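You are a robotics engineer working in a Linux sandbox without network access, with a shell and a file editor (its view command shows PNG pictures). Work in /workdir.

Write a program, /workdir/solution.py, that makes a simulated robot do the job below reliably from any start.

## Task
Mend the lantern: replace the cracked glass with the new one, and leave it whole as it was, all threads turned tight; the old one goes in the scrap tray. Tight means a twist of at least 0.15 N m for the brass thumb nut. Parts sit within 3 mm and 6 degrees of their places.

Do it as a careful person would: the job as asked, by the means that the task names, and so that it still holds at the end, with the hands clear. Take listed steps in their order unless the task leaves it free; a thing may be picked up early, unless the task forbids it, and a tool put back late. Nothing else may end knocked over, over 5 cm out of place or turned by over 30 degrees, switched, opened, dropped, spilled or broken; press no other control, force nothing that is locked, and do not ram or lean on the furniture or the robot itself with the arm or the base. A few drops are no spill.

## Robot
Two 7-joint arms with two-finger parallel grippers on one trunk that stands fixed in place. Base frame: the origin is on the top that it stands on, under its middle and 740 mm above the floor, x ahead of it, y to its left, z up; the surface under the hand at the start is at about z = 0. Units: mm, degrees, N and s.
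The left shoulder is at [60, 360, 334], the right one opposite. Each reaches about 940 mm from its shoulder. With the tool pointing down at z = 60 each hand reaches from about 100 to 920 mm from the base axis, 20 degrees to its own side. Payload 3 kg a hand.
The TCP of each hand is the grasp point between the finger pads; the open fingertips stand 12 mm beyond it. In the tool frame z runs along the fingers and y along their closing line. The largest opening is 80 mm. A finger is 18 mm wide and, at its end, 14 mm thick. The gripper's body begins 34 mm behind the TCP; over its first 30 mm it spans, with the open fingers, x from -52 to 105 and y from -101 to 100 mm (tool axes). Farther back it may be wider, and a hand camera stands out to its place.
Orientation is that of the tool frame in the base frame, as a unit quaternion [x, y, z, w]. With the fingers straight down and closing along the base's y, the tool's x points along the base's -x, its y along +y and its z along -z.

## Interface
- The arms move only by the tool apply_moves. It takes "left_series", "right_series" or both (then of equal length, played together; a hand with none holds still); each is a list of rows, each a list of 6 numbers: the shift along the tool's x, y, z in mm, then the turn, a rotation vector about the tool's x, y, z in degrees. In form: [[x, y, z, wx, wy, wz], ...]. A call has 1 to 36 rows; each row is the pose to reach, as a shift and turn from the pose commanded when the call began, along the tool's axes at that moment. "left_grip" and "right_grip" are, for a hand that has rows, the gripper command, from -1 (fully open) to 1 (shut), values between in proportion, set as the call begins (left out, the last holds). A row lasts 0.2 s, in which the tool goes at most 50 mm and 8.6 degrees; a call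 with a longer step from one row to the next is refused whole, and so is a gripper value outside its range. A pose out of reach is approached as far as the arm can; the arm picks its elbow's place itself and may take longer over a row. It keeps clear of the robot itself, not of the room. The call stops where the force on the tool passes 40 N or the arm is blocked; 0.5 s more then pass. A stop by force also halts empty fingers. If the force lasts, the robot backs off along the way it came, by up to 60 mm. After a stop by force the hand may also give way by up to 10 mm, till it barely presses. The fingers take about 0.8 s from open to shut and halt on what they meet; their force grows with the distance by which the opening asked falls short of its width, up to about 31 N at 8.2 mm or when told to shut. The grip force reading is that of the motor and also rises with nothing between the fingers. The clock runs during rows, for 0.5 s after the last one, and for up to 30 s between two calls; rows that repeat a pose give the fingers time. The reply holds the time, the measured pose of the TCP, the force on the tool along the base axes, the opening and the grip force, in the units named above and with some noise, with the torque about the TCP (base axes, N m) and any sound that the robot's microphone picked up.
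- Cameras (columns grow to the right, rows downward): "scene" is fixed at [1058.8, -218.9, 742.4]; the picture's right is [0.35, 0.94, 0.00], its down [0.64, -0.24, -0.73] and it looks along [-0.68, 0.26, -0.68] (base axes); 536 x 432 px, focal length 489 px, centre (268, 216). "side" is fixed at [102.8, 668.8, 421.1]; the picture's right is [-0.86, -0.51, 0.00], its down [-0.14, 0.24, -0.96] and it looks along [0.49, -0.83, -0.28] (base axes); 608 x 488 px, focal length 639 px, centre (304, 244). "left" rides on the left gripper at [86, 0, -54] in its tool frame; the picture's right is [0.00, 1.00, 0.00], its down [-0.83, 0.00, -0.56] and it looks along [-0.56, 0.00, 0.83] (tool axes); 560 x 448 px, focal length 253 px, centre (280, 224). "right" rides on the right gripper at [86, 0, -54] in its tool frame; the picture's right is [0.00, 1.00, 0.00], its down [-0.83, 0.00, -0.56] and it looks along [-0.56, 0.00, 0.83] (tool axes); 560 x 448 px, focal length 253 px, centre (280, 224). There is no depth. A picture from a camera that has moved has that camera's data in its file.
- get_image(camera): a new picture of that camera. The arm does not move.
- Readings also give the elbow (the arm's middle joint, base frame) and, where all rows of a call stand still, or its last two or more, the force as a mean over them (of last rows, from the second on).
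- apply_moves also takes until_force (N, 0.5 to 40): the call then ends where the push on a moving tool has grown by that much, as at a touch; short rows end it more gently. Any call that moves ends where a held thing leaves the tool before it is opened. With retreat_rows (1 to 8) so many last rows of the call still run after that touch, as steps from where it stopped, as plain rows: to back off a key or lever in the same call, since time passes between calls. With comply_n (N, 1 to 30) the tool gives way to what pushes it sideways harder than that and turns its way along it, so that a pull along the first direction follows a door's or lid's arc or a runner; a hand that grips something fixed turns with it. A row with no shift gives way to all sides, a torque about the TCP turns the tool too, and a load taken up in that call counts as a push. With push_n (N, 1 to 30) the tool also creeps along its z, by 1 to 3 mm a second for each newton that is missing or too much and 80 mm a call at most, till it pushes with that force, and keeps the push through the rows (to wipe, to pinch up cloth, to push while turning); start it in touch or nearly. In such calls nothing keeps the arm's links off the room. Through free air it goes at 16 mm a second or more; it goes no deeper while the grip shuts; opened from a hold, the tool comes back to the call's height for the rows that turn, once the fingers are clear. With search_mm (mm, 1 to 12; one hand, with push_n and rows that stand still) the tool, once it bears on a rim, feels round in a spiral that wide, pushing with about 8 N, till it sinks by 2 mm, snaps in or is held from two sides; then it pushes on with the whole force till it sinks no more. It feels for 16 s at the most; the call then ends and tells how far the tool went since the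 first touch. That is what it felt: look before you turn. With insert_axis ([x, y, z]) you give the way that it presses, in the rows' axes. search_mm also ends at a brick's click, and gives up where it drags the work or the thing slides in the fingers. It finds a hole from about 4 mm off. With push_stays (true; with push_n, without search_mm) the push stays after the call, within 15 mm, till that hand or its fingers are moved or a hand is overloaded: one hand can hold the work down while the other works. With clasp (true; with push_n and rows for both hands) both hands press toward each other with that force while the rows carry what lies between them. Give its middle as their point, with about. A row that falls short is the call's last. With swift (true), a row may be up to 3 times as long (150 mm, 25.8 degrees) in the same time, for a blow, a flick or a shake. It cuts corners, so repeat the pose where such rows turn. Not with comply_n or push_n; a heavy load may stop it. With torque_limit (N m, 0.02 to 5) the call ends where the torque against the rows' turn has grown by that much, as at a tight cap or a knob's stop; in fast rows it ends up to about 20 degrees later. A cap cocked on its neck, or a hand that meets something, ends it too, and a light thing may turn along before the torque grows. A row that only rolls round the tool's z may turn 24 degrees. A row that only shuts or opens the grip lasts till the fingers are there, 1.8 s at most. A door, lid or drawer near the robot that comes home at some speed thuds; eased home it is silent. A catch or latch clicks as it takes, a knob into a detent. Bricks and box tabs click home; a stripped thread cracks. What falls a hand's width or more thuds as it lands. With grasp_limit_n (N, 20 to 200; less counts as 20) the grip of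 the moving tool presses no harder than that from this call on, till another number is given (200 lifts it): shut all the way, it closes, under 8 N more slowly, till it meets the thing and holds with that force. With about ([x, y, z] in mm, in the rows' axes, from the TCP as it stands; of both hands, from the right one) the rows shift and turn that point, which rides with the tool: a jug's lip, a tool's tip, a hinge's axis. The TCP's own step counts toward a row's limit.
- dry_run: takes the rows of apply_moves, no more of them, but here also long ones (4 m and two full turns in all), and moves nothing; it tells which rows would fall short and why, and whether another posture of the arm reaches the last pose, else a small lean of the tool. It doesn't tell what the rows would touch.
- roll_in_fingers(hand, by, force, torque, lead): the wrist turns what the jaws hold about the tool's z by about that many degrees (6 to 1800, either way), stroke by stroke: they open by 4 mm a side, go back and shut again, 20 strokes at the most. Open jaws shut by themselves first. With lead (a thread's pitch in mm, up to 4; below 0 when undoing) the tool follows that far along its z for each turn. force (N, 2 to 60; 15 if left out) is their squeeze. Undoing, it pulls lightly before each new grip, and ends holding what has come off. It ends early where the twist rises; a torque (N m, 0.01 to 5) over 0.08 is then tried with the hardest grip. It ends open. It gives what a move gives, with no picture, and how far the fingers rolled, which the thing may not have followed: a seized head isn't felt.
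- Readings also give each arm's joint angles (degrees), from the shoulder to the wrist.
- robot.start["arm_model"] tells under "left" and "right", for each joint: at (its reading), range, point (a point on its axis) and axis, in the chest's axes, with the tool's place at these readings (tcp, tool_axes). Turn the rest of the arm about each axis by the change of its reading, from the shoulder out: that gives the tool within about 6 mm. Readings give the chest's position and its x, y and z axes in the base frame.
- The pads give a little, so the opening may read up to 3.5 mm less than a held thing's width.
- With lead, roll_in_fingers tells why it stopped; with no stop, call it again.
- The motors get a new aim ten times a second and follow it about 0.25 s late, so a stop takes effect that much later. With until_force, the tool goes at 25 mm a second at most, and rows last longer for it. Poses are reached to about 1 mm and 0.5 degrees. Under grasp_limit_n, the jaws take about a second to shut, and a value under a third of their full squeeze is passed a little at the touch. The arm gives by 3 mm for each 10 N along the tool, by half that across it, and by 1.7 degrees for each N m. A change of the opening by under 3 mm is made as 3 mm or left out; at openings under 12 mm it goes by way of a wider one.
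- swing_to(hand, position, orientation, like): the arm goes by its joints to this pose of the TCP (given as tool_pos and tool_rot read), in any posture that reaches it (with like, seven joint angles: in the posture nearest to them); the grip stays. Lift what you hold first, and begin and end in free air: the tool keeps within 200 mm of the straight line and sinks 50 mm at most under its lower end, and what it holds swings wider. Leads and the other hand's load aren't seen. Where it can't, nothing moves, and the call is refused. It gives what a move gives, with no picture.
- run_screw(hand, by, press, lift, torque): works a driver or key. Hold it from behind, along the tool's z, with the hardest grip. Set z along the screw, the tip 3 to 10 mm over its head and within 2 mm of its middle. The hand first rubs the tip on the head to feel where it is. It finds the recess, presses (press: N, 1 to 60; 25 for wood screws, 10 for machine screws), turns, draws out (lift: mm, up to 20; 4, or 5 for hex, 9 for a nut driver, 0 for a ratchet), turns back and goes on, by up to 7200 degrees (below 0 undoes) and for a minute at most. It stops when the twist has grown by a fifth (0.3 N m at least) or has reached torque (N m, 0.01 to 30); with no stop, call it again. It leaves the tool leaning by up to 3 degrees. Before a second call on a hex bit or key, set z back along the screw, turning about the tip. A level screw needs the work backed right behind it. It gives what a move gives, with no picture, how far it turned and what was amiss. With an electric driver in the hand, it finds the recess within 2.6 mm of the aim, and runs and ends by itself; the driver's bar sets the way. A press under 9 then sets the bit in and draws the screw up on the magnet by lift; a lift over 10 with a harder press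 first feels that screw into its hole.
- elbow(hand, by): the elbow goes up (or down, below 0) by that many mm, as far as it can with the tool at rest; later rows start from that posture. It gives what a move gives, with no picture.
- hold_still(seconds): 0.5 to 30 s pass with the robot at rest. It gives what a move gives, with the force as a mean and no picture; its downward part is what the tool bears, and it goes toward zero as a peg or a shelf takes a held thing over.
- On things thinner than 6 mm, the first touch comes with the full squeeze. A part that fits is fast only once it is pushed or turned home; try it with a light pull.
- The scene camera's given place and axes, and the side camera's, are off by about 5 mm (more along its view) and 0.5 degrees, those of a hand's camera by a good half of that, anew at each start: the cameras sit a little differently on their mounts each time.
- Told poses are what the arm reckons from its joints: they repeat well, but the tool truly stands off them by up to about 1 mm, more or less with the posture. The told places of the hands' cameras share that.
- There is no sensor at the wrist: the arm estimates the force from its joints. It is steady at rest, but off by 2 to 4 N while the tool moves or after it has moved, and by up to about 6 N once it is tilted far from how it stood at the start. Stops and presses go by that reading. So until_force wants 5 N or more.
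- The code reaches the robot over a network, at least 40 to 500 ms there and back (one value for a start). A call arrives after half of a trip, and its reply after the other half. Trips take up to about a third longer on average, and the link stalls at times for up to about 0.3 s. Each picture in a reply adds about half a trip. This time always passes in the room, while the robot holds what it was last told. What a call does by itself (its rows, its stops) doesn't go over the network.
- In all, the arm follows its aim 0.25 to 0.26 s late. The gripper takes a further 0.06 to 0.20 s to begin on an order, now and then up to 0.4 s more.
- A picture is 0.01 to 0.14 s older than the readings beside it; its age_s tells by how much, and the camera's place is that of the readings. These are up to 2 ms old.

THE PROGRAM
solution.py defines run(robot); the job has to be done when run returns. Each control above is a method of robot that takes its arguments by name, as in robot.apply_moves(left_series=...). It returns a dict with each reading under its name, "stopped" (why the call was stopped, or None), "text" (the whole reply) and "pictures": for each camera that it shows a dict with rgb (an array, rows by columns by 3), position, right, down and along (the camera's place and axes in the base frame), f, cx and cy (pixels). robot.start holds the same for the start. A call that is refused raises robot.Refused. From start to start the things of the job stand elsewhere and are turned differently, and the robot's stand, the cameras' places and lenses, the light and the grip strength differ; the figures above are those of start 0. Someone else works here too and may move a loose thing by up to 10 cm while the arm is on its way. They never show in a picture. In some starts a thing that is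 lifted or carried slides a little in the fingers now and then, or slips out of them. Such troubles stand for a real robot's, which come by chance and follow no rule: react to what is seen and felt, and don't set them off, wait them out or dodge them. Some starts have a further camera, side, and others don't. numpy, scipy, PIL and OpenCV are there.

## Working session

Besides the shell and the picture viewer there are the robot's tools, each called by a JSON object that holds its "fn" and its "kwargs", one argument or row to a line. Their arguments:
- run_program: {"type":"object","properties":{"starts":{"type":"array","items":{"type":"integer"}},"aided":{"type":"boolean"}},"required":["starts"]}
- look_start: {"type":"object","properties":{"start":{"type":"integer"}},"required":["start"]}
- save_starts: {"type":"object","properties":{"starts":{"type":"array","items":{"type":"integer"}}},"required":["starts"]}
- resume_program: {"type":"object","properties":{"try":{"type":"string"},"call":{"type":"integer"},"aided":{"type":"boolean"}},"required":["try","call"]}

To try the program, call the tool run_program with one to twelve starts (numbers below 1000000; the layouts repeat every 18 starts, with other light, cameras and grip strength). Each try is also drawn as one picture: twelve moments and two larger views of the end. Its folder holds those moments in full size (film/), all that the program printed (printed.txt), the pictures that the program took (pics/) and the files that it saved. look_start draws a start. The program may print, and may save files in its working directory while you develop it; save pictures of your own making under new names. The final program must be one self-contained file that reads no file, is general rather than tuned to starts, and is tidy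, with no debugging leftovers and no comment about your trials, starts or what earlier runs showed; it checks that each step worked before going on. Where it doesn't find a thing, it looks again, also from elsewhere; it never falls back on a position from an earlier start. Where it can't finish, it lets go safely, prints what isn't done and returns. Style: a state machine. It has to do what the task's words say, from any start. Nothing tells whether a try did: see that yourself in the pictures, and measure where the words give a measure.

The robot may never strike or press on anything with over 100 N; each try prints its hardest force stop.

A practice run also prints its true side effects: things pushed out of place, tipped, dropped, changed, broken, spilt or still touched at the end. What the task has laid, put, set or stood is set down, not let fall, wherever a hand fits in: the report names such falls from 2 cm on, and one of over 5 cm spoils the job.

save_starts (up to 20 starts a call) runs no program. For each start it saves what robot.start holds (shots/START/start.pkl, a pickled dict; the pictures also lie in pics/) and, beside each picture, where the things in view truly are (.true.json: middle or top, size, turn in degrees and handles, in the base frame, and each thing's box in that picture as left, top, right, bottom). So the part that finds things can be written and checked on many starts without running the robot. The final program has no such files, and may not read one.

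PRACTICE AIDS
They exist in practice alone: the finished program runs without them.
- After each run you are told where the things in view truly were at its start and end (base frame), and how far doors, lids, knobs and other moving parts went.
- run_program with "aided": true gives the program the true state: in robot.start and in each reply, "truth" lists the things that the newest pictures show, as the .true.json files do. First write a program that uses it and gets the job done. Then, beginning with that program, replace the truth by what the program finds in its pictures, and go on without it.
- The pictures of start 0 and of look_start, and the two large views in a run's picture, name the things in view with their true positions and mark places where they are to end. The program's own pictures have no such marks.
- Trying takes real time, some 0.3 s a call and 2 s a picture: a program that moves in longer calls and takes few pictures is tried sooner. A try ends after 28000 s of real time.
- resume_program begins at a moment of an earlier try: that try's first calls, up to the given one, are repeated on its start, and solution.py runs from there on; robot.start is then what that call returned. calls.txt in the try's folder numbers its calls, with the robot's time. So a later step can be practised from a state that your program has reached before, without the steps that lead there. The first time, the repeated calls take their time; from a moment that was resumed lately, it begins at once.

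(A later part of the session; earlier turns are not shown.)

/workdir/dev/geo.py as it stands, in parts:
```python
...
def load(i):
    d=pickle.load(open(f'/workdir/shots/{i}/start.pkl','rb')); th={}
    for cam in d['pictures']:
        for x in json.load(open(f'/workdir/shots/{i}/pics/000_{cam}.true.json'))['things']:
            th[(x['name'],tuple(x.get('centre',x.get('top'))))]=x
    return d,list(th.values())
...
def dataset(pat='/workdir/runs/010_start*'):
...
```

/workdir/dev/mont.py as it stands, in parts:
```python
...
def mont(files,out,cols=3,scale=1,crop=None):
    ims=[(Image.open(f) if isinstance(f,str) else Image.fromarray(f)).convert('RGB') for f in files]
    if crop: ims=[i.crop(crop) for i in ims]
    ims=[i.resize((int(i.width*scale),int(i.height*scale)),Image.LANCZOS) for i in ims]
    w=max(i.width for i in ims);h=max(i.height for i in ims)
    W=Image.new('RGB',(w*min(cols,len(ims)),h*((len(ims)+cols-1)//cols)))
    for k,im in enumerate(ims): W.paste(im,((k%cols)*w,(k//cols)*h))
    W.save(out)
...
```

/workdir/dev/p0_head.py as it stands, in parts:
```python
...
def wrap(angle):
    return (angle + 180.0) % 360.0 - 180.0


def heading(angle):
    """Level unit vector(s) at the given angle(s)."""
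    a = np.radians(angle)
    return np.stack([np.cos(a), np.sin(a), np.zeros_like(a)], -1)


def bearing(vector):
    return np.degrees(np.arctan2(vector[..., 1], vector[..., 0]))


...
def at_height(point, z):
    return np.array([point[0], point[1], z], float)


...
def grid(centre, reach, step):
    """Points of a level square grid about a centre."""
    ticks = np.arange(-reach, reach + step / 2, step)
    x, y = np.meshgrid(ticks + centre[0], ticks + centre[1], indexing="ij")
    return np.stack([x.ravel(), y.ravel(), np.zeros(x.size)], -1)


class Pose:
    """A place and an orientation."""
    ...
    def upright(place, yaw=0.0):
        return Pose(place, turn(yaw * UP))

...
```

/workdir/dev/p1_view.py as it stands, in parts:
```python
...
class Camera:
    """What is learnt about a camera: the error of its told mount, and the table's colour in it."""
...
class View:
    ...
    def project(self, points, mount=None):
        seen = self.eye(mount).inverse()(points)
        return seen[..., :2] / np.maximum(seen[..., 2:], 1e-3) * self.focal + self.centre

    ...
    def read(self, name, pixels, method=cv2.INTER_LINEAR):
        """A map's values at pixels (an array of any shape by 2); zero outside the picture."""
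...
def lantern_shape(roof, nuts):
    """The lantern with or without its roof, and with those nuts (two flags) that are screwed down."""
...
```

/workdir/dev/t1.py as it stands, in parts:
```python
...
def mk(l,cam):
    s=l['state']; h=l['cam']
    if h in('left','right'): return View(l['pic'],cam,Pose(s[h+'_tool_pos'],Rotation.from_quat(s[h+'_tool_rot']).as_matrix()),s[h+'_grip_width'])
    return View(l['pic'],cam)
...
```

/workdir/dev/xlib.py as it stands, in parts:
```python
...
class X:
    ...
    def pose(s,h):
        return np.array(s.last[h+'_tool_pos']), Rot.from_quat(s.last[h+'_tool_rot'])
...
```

View /workdir/v/a.png

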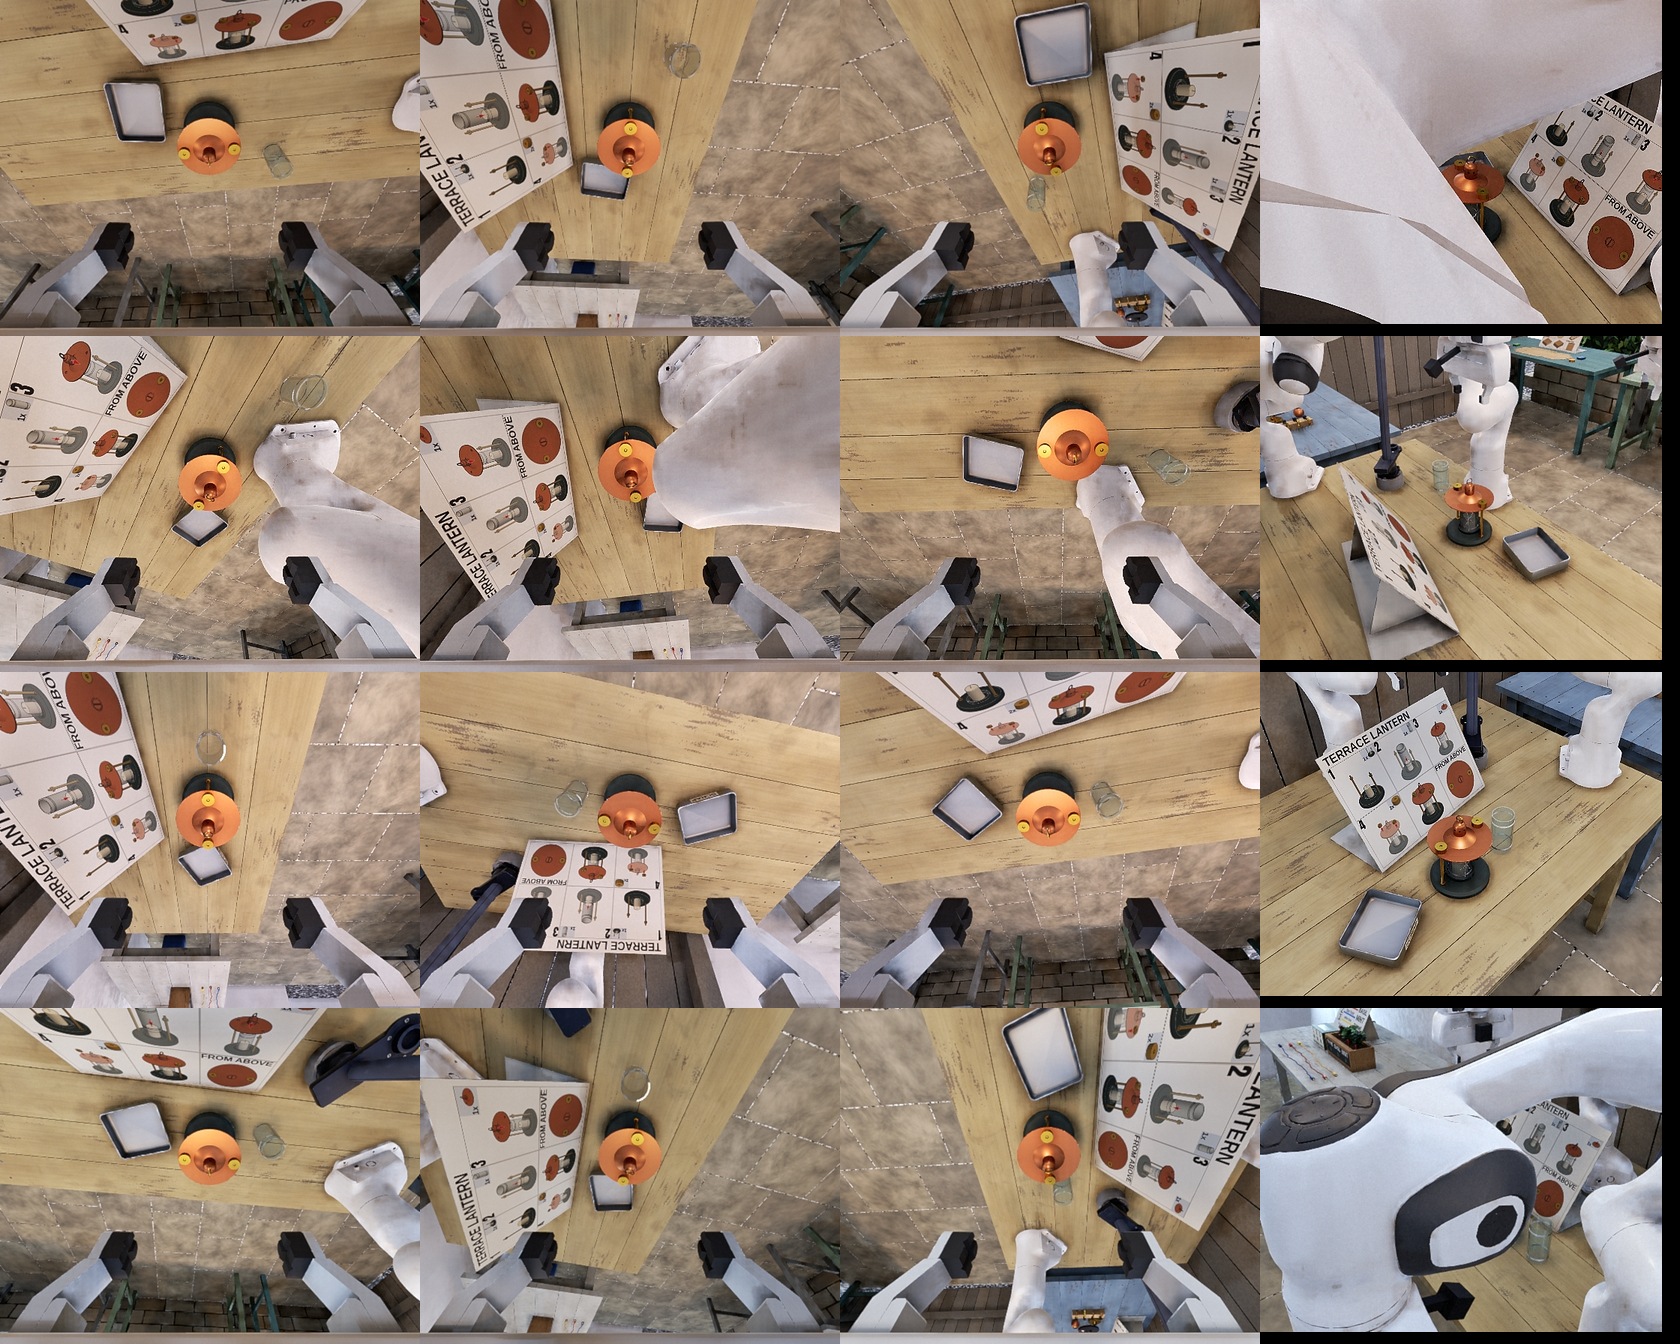

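```bash
cd /workdir/dev; cat > /tmp/a.py <<'E'
import sys; sys.path.insert(0,'/workdir/dev')
from t1 import *
import pickle
ims=[]; prof=[]
for d in dataset():
    cam=Camera(); T=d['T']
    S=[mk(l,cam) for l in d['L'] if l['tag']=='survey' and l['cam']!='scene']; cam.wood=S[0].wood
    p=Pose.upright(at_height(T['lantern roof']['centre'],0),T['lantern roof']['yaw'])
    V=[mk(l,cam) for l in d['L'] if l['tag']=='lantern']
    f=fit(V+S,lantern_shape(True,(1,1)),p,STANDING_TURNED,10,cam)
    G=[mk(l,cam) for l in d['L'] if l['tag']=='glass']
    if len(G)<2: continue
    g=fit(G,GLASS,Pose.upright(at_height(T['glass']['centre'],0)),STANDING).pose
    v=G[1]; c=v.project(g.place+55*UP).astype(int)
    if len(ims)<6: ims.append(cv2.resize(v.rgb[max(0,c[1]-90):c[1]+110,c[0]-80:c[0]+80].astype('u1'),None,fx=2,fy=2,interpolation=cv2.INTER_CUBIC))
    zs=np.arange(-4,116,1.)
    b=bearing(v.eye().place-g.place)
    prof.append([[v.read('frost',v.project(g.place+28*heading(b+a+np.linspace(-40,40,21))+z*UP)).mean() for z in zs] for a in(0,180)])
    print(d['n'],cam.mount,(g.place-T['glass']['centre'])[:2],(f.pose.place-p.place)[:2])
prof=np.mean(prof,0)
print(np.c_[zs,prof.T].astype(int)[np.r_[0:30,88:120]].T)
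for r,idx in(('008',(12,13,14)),('009',(15,16,17))):
    L=pickle.load(open(f'/workdir/runs/{r}_start0/log.pkl','rb'))
    print(r,[(i,l['tag'],l['cam']) for i,l in enumerate(L)])
mont(ims,'/workdir/v/a.png',6)
E
python3 /tmp/a.py
```

```text
19 [2.  1.1 0.2 0.1 0.1 0.2] [ 0.1 -1. ] [-0.1 -0.6]
20 [ 2.   0.6  4.  -0.2  0.2  0.3] [ 0.4 -0.5] [-0.  -0.6]
21 [ 4.  -0.6  0.4  0.1 -0.1 -0.1] [ 0.3 -0.5] [0.  0.6]
22 [-1.  -0.1  1.6 -0.   0.1 -0.2] [-0.1 -0.4] [0.5 0.2]
23 [ 0.5  0.1 -2.4 -0.1  0.1  0. ] [-0.9 -1.1] [-1.1 -0.7]
25 [-1.5  1.9 -0.6  0.2  0.1  0.4] [0. 0.] [0.2 0.8]
27 [ 1.6  8.1 -2.2  0.4  0.1  0.1] [-0.2 -0.8] [-0.3 -1.1]
29 [-2.5 -0.   3.8  0.1  0.1  0.4] [ 0.8 -1. ] [0.9 0.4]
31 [ 2.5 -1.9  4.2  0.1 -0.2  0.1] [-1.3  0.1] [-1.  -0.5]
32 [ 1.1  2.   1.2  0.   0.3 -0.2] [-1.4  1.2] [-0.4 -0.1]
34 [ 0.9 -0.2  5.3 -0.2  0.2 -0.1] [-1.7 -0.7] [-1.7 -1.6]
35 [ 1.5 -0.5 -2.3  0.2 -0.   0.1] [ 0.2 -0.2] [0.5 0.7]
[[ -4  -3  -2  -1   0   1   2   3   4   5   6   7   8   9  10  11  12  13  14  15  16  17  18  19  20  21  22  23  24  25  84  85  86  87  88  89  90  91  92  93  94  95  96  97  98  99 100 101 102
  103 104 105 106 107 108 109 110 111 112 113 114 115]
 [ 17  17  17  17  17  17  17  17  17  18  18  19  19  19  20  21  21  22  23  24  24  25  25  25  26  26  26  25  25  24  20  20  20  21  21  22  23  26  30  36  41  45  46  45  40  34  29  26  24
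   23  23  22  22  23  23  24  26  29  36  43  47  50]
 [ 39  39  38  38  37  36  36  35  34  34  33  32  32  31  30  30  31  31  32  32  31  30  30  29  29  29  29  27  26  24  29  29  29  29  29  29  31  33  36  39  42  43  42  40  36  32  30  29  29
   29  30  31  34  40  46  48  45  38  28  22  20  19]]
008 [(0, '', 'left'), (1, '', 'left'), (2, '', 'left'), (3, '', 'side'), (4, '', 'left'), (5, '', 'left'), (6, '', 'right'), (7, '', 'right'), (8, '', 'right'), (9, '', 'side'), (10, '', 'right'), (11, '', 'right'), (12, '', 'left'), (13, '', 'left'), (14, '', 'left'), (15, '', 'side')]
009 [(0, '', 'left'), (1, '', 'left'), (2, '', 'left'), (3, '', 'left'), (4, '', 'left'), (5, '', 'left'), (6, '', 'left'), (7, '', 'side'), (8, '', 'left'), (9, '', 'side'), (10, '', 'left'), (11, '', 'left'), (12, '', 'left'), (13, '', 'left'), (14, '', 'left'), (15, '', 'left'), (16, '', 'left'), (17, '', 'left'), (18, '', 'side'), (19, '', 'scene')]
```

View /workdir/v/a.png

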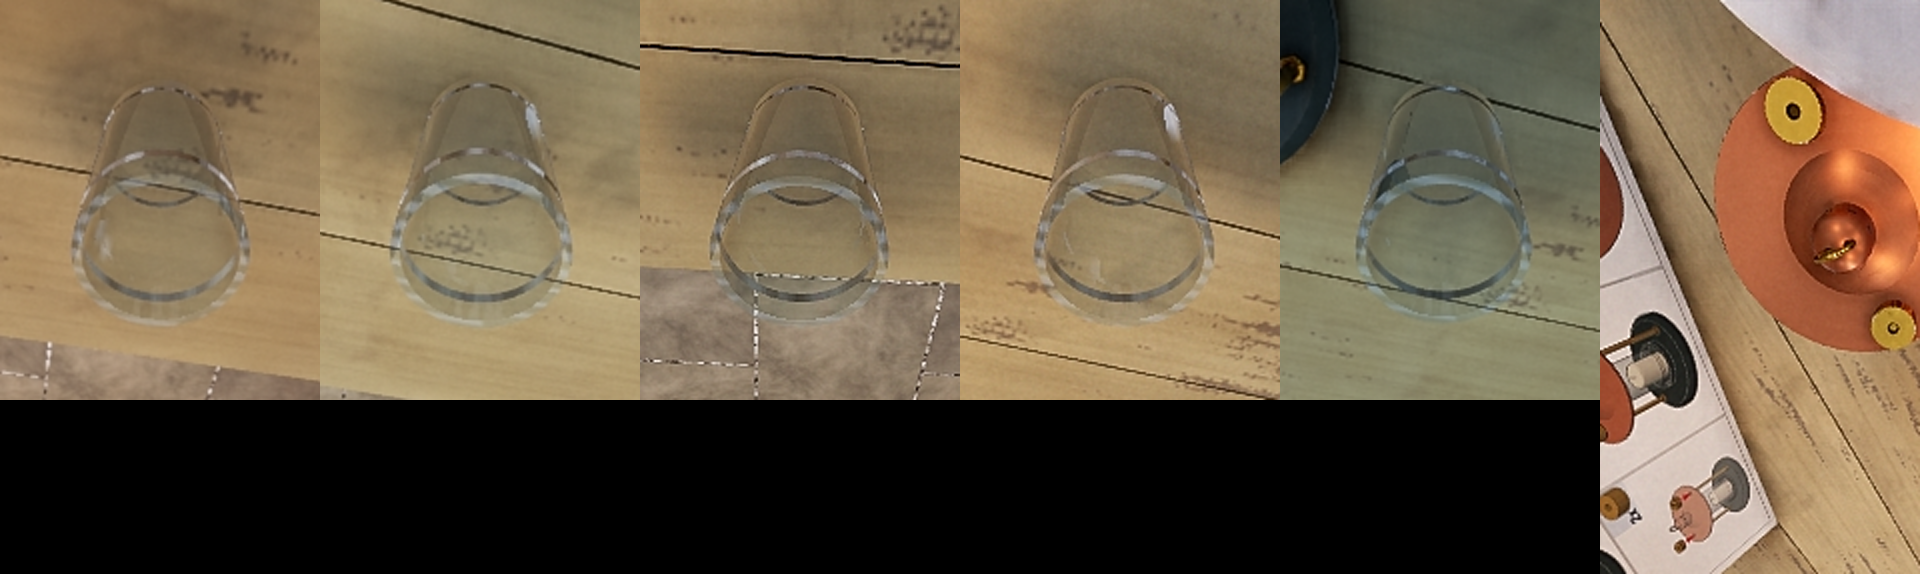

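```bash
cd /workdir/dev; cat > /tmp/a.py <<'E'
import sys; sys.path.insert(0,'/workdir/dev')
from t1 import *
import pickle
L=pickle.load(open(f'/workdir/runs/009_start0/log.pkl','rb'))
ims=[]
for i in (14,15,16,17):
    l=L[i]; print(i,l['state']['left_tool_pos'],l['state']['left_grip_width'])
    ims.append(l['pic']['rgb'])
mont(ims,'/workdir/v/a.png',2,1.5)
E
python3 /tmp/a.py
```

```text
14 [620.3, -151.2, 262.0] 79.6
15 [386.9, -37.3, 200.2] 79.6
16 [386.9, -37.8, 200.2] 79.6
17 [386.5, -38.0, 200.1] 79.6
```

View /workdir/v/a.png

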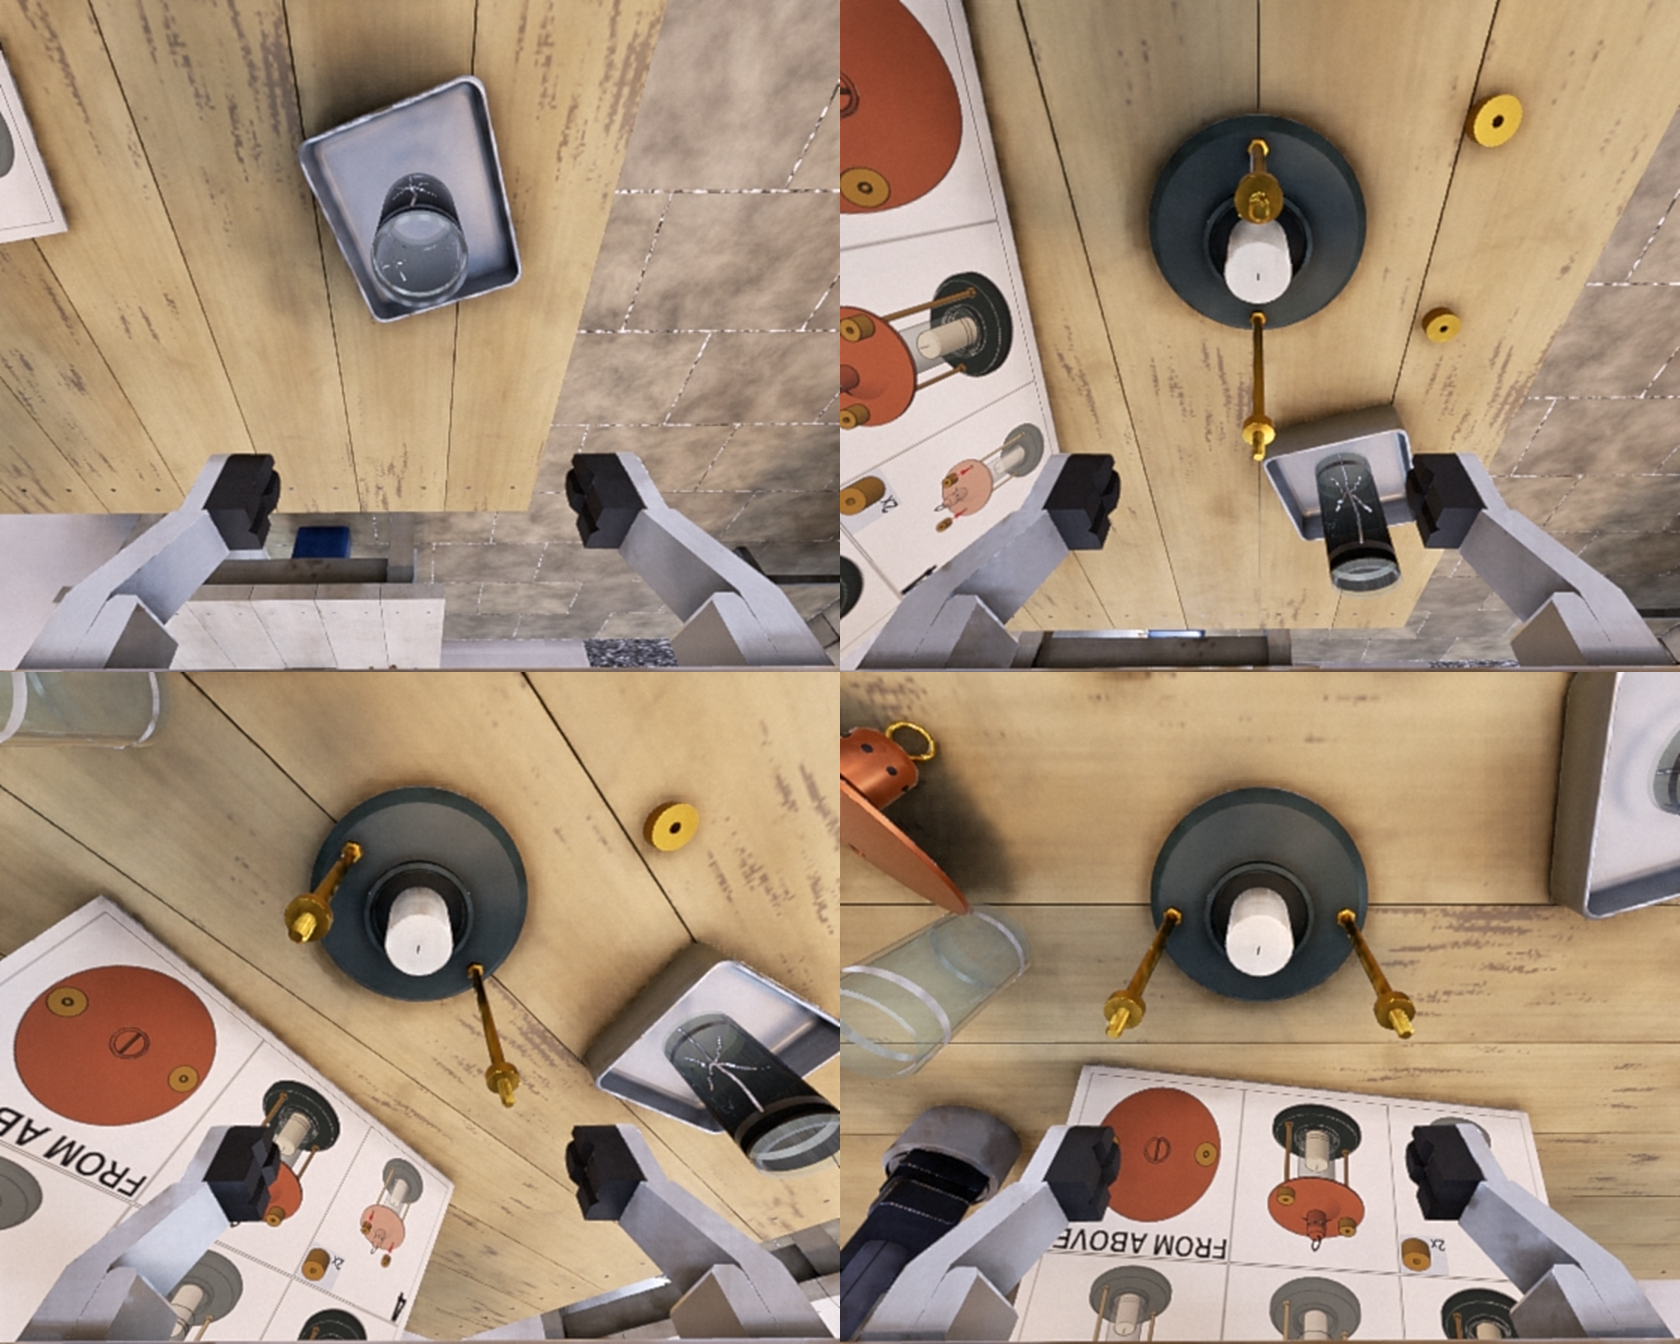

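```bash
cd /workdir/dev; cat > /tmp/a.py <<'E'
import sys; sys.path.insert(0,'/workdir/dev')
from t1 import *
import pickle
L=pickle.load(open(f'/workdir/runs/009_start0/log.pkl','rb'))
ims=[]
for i in (10,11,12):
    l=L[i]; print(i,l['state']['left_tool_pos'],l['state']['left_grip_width'])
    ims.append(l['pic']['rgb'][100:420,120:440])
rect=[]; wall=[]
for d in dataset():
    cam=Camera(); T=d['T']
    S=[mk(l,cam) for l in d['L'] if l['tag']=='survey' and l['cam']!='scene']; cam.wood=S[0].wood
    p=Pose.upright(at_height(T['lantern roof']['centre'],0),T['lantern roof']['yaw'])
    V=[mk(l,cam) for l in d['L'] if l['tag']=='lantern']
    f=fit(V+S,lantern_shape(True,(1,1)),p,STANDING_TURNED,10,cam)
    G=[mk(l,cam) for l in d['L'] if l['tag']=='glass']
    if len(G)<2 or d['n']==25: continue
    g=fit(G,Shape([Edge("band", "frost", 0, GLASS_R, 93,98, 48)],[]),Pose.upright(at_height(T['glass']['centre'],0)),STANDING).pose
    v=G[1]; b=bearing(v.eye().place-g.place)
    P=grid((0,0),40,0.25); n=int(np.sqrt(len(P))); R=Pose.upright(g.place,b)
    rect.append([v.read('haze',v.project(R(P+z*UP))).reshape(n,n) for z in(110,0)])
    A,Z=np.meshgrid(np.arange(-180,180,1.),np.arange(125,-15,-.5))
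    wall.append(v.read('haze',v.project(R(28*heading(A)+Z[...,None]*UP))))
rect=np.mean(rect,0); wall=np.mean(wall,0)
rr=np.hypot(P[:,0],P[:,1]).reshape(n,n)
for k in(0,1): print([(r,round(float(rect[k][(abs(rr-r)<.25)&(P[:,0].reshape(n,n)>10)].mean()),2)) for r in np.arange(22,31,.5)])
for a in(180,0): print([(z,round(float(wall[abs(Z[:,0]-z)<.3][:,abs(wrap(A[0]+180-a))<30].mean()),2)) for z in np.arange(88,104,1)])
ims+=[(np.dstack([r]*3)*255).astype('u1') for r in list(rect)+[wall]]
mont(ims,'/workdir/v/a.png',3,1.5)
E
python3 /tmp/a.py | sed 's/np.float64//g;s/np.int64//g'
```

```text
10 [619.6, -151.8, 260.9] 54.7
11 [619.4, -151.4, 125.3] 54.7
12 [620.5, -151.3, 102.0] 54.7
[((22.0), 0.27), ((22.5), 0.27), ((23.0), 0.32), ((23.5), 0.44), ((24.0), 0.6), ((24.5), 0.75), ((25.0), 0.83), ((25.5), 0.87), ((26.0), 0.88), ((26.5), 0.86), ((27.0), 0.79), ((27.5), 0.65), ((28.0), 0.48), ((28.5), 0.38), ((29.0), 0.34), ((29.5), 0.34), ((30.0), 0.35), ((30.5), 0.36)]
[((22.0), 0.32), ((22.5), 0.34), ((23.0), 0.35), ((23.5), 0.37), ((24.0), 0.37), ((24.5), 0.37), ((25.0), 0.34), ((25.5), 0.31), ((26.0), 0.27), ((26.5), 0.24), ((27.0), 0.21), ((27.5), 0.19), ((28.0), 0.17), ((28.5), 0.16), ((29.0), 0.16), ((29.5), 0.16), ((30.0), 0.16), ((30.5), 0.17)]
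[((88), 0.43), ((89), 0.45), ((90), 0.5), ((91), 0.57), ((92), 0.65), ((93), 0.72), ((94), 0.77), ((95), 0.79), ((96), 0.8), ((97), 0.79), ((98), 0.76), ((99), 0.7), ((100), 0.62), ((101), 0.55), ((102), 0.51), ((103), 0.48)]
[((88), 0.56), ((89), 0.58), ((90), 0.62), ((91), 0.7), ((92), 0.78), ((93), 0.86), ((94), 0.91), ((95), 0.91), ((96), 0.87), ((97), 0.8), ((98), 0.71), ((99), 0.63), ((100), 0.58), ((101), 0.57), ((102), 0.57), ((103), 0.57)]
```

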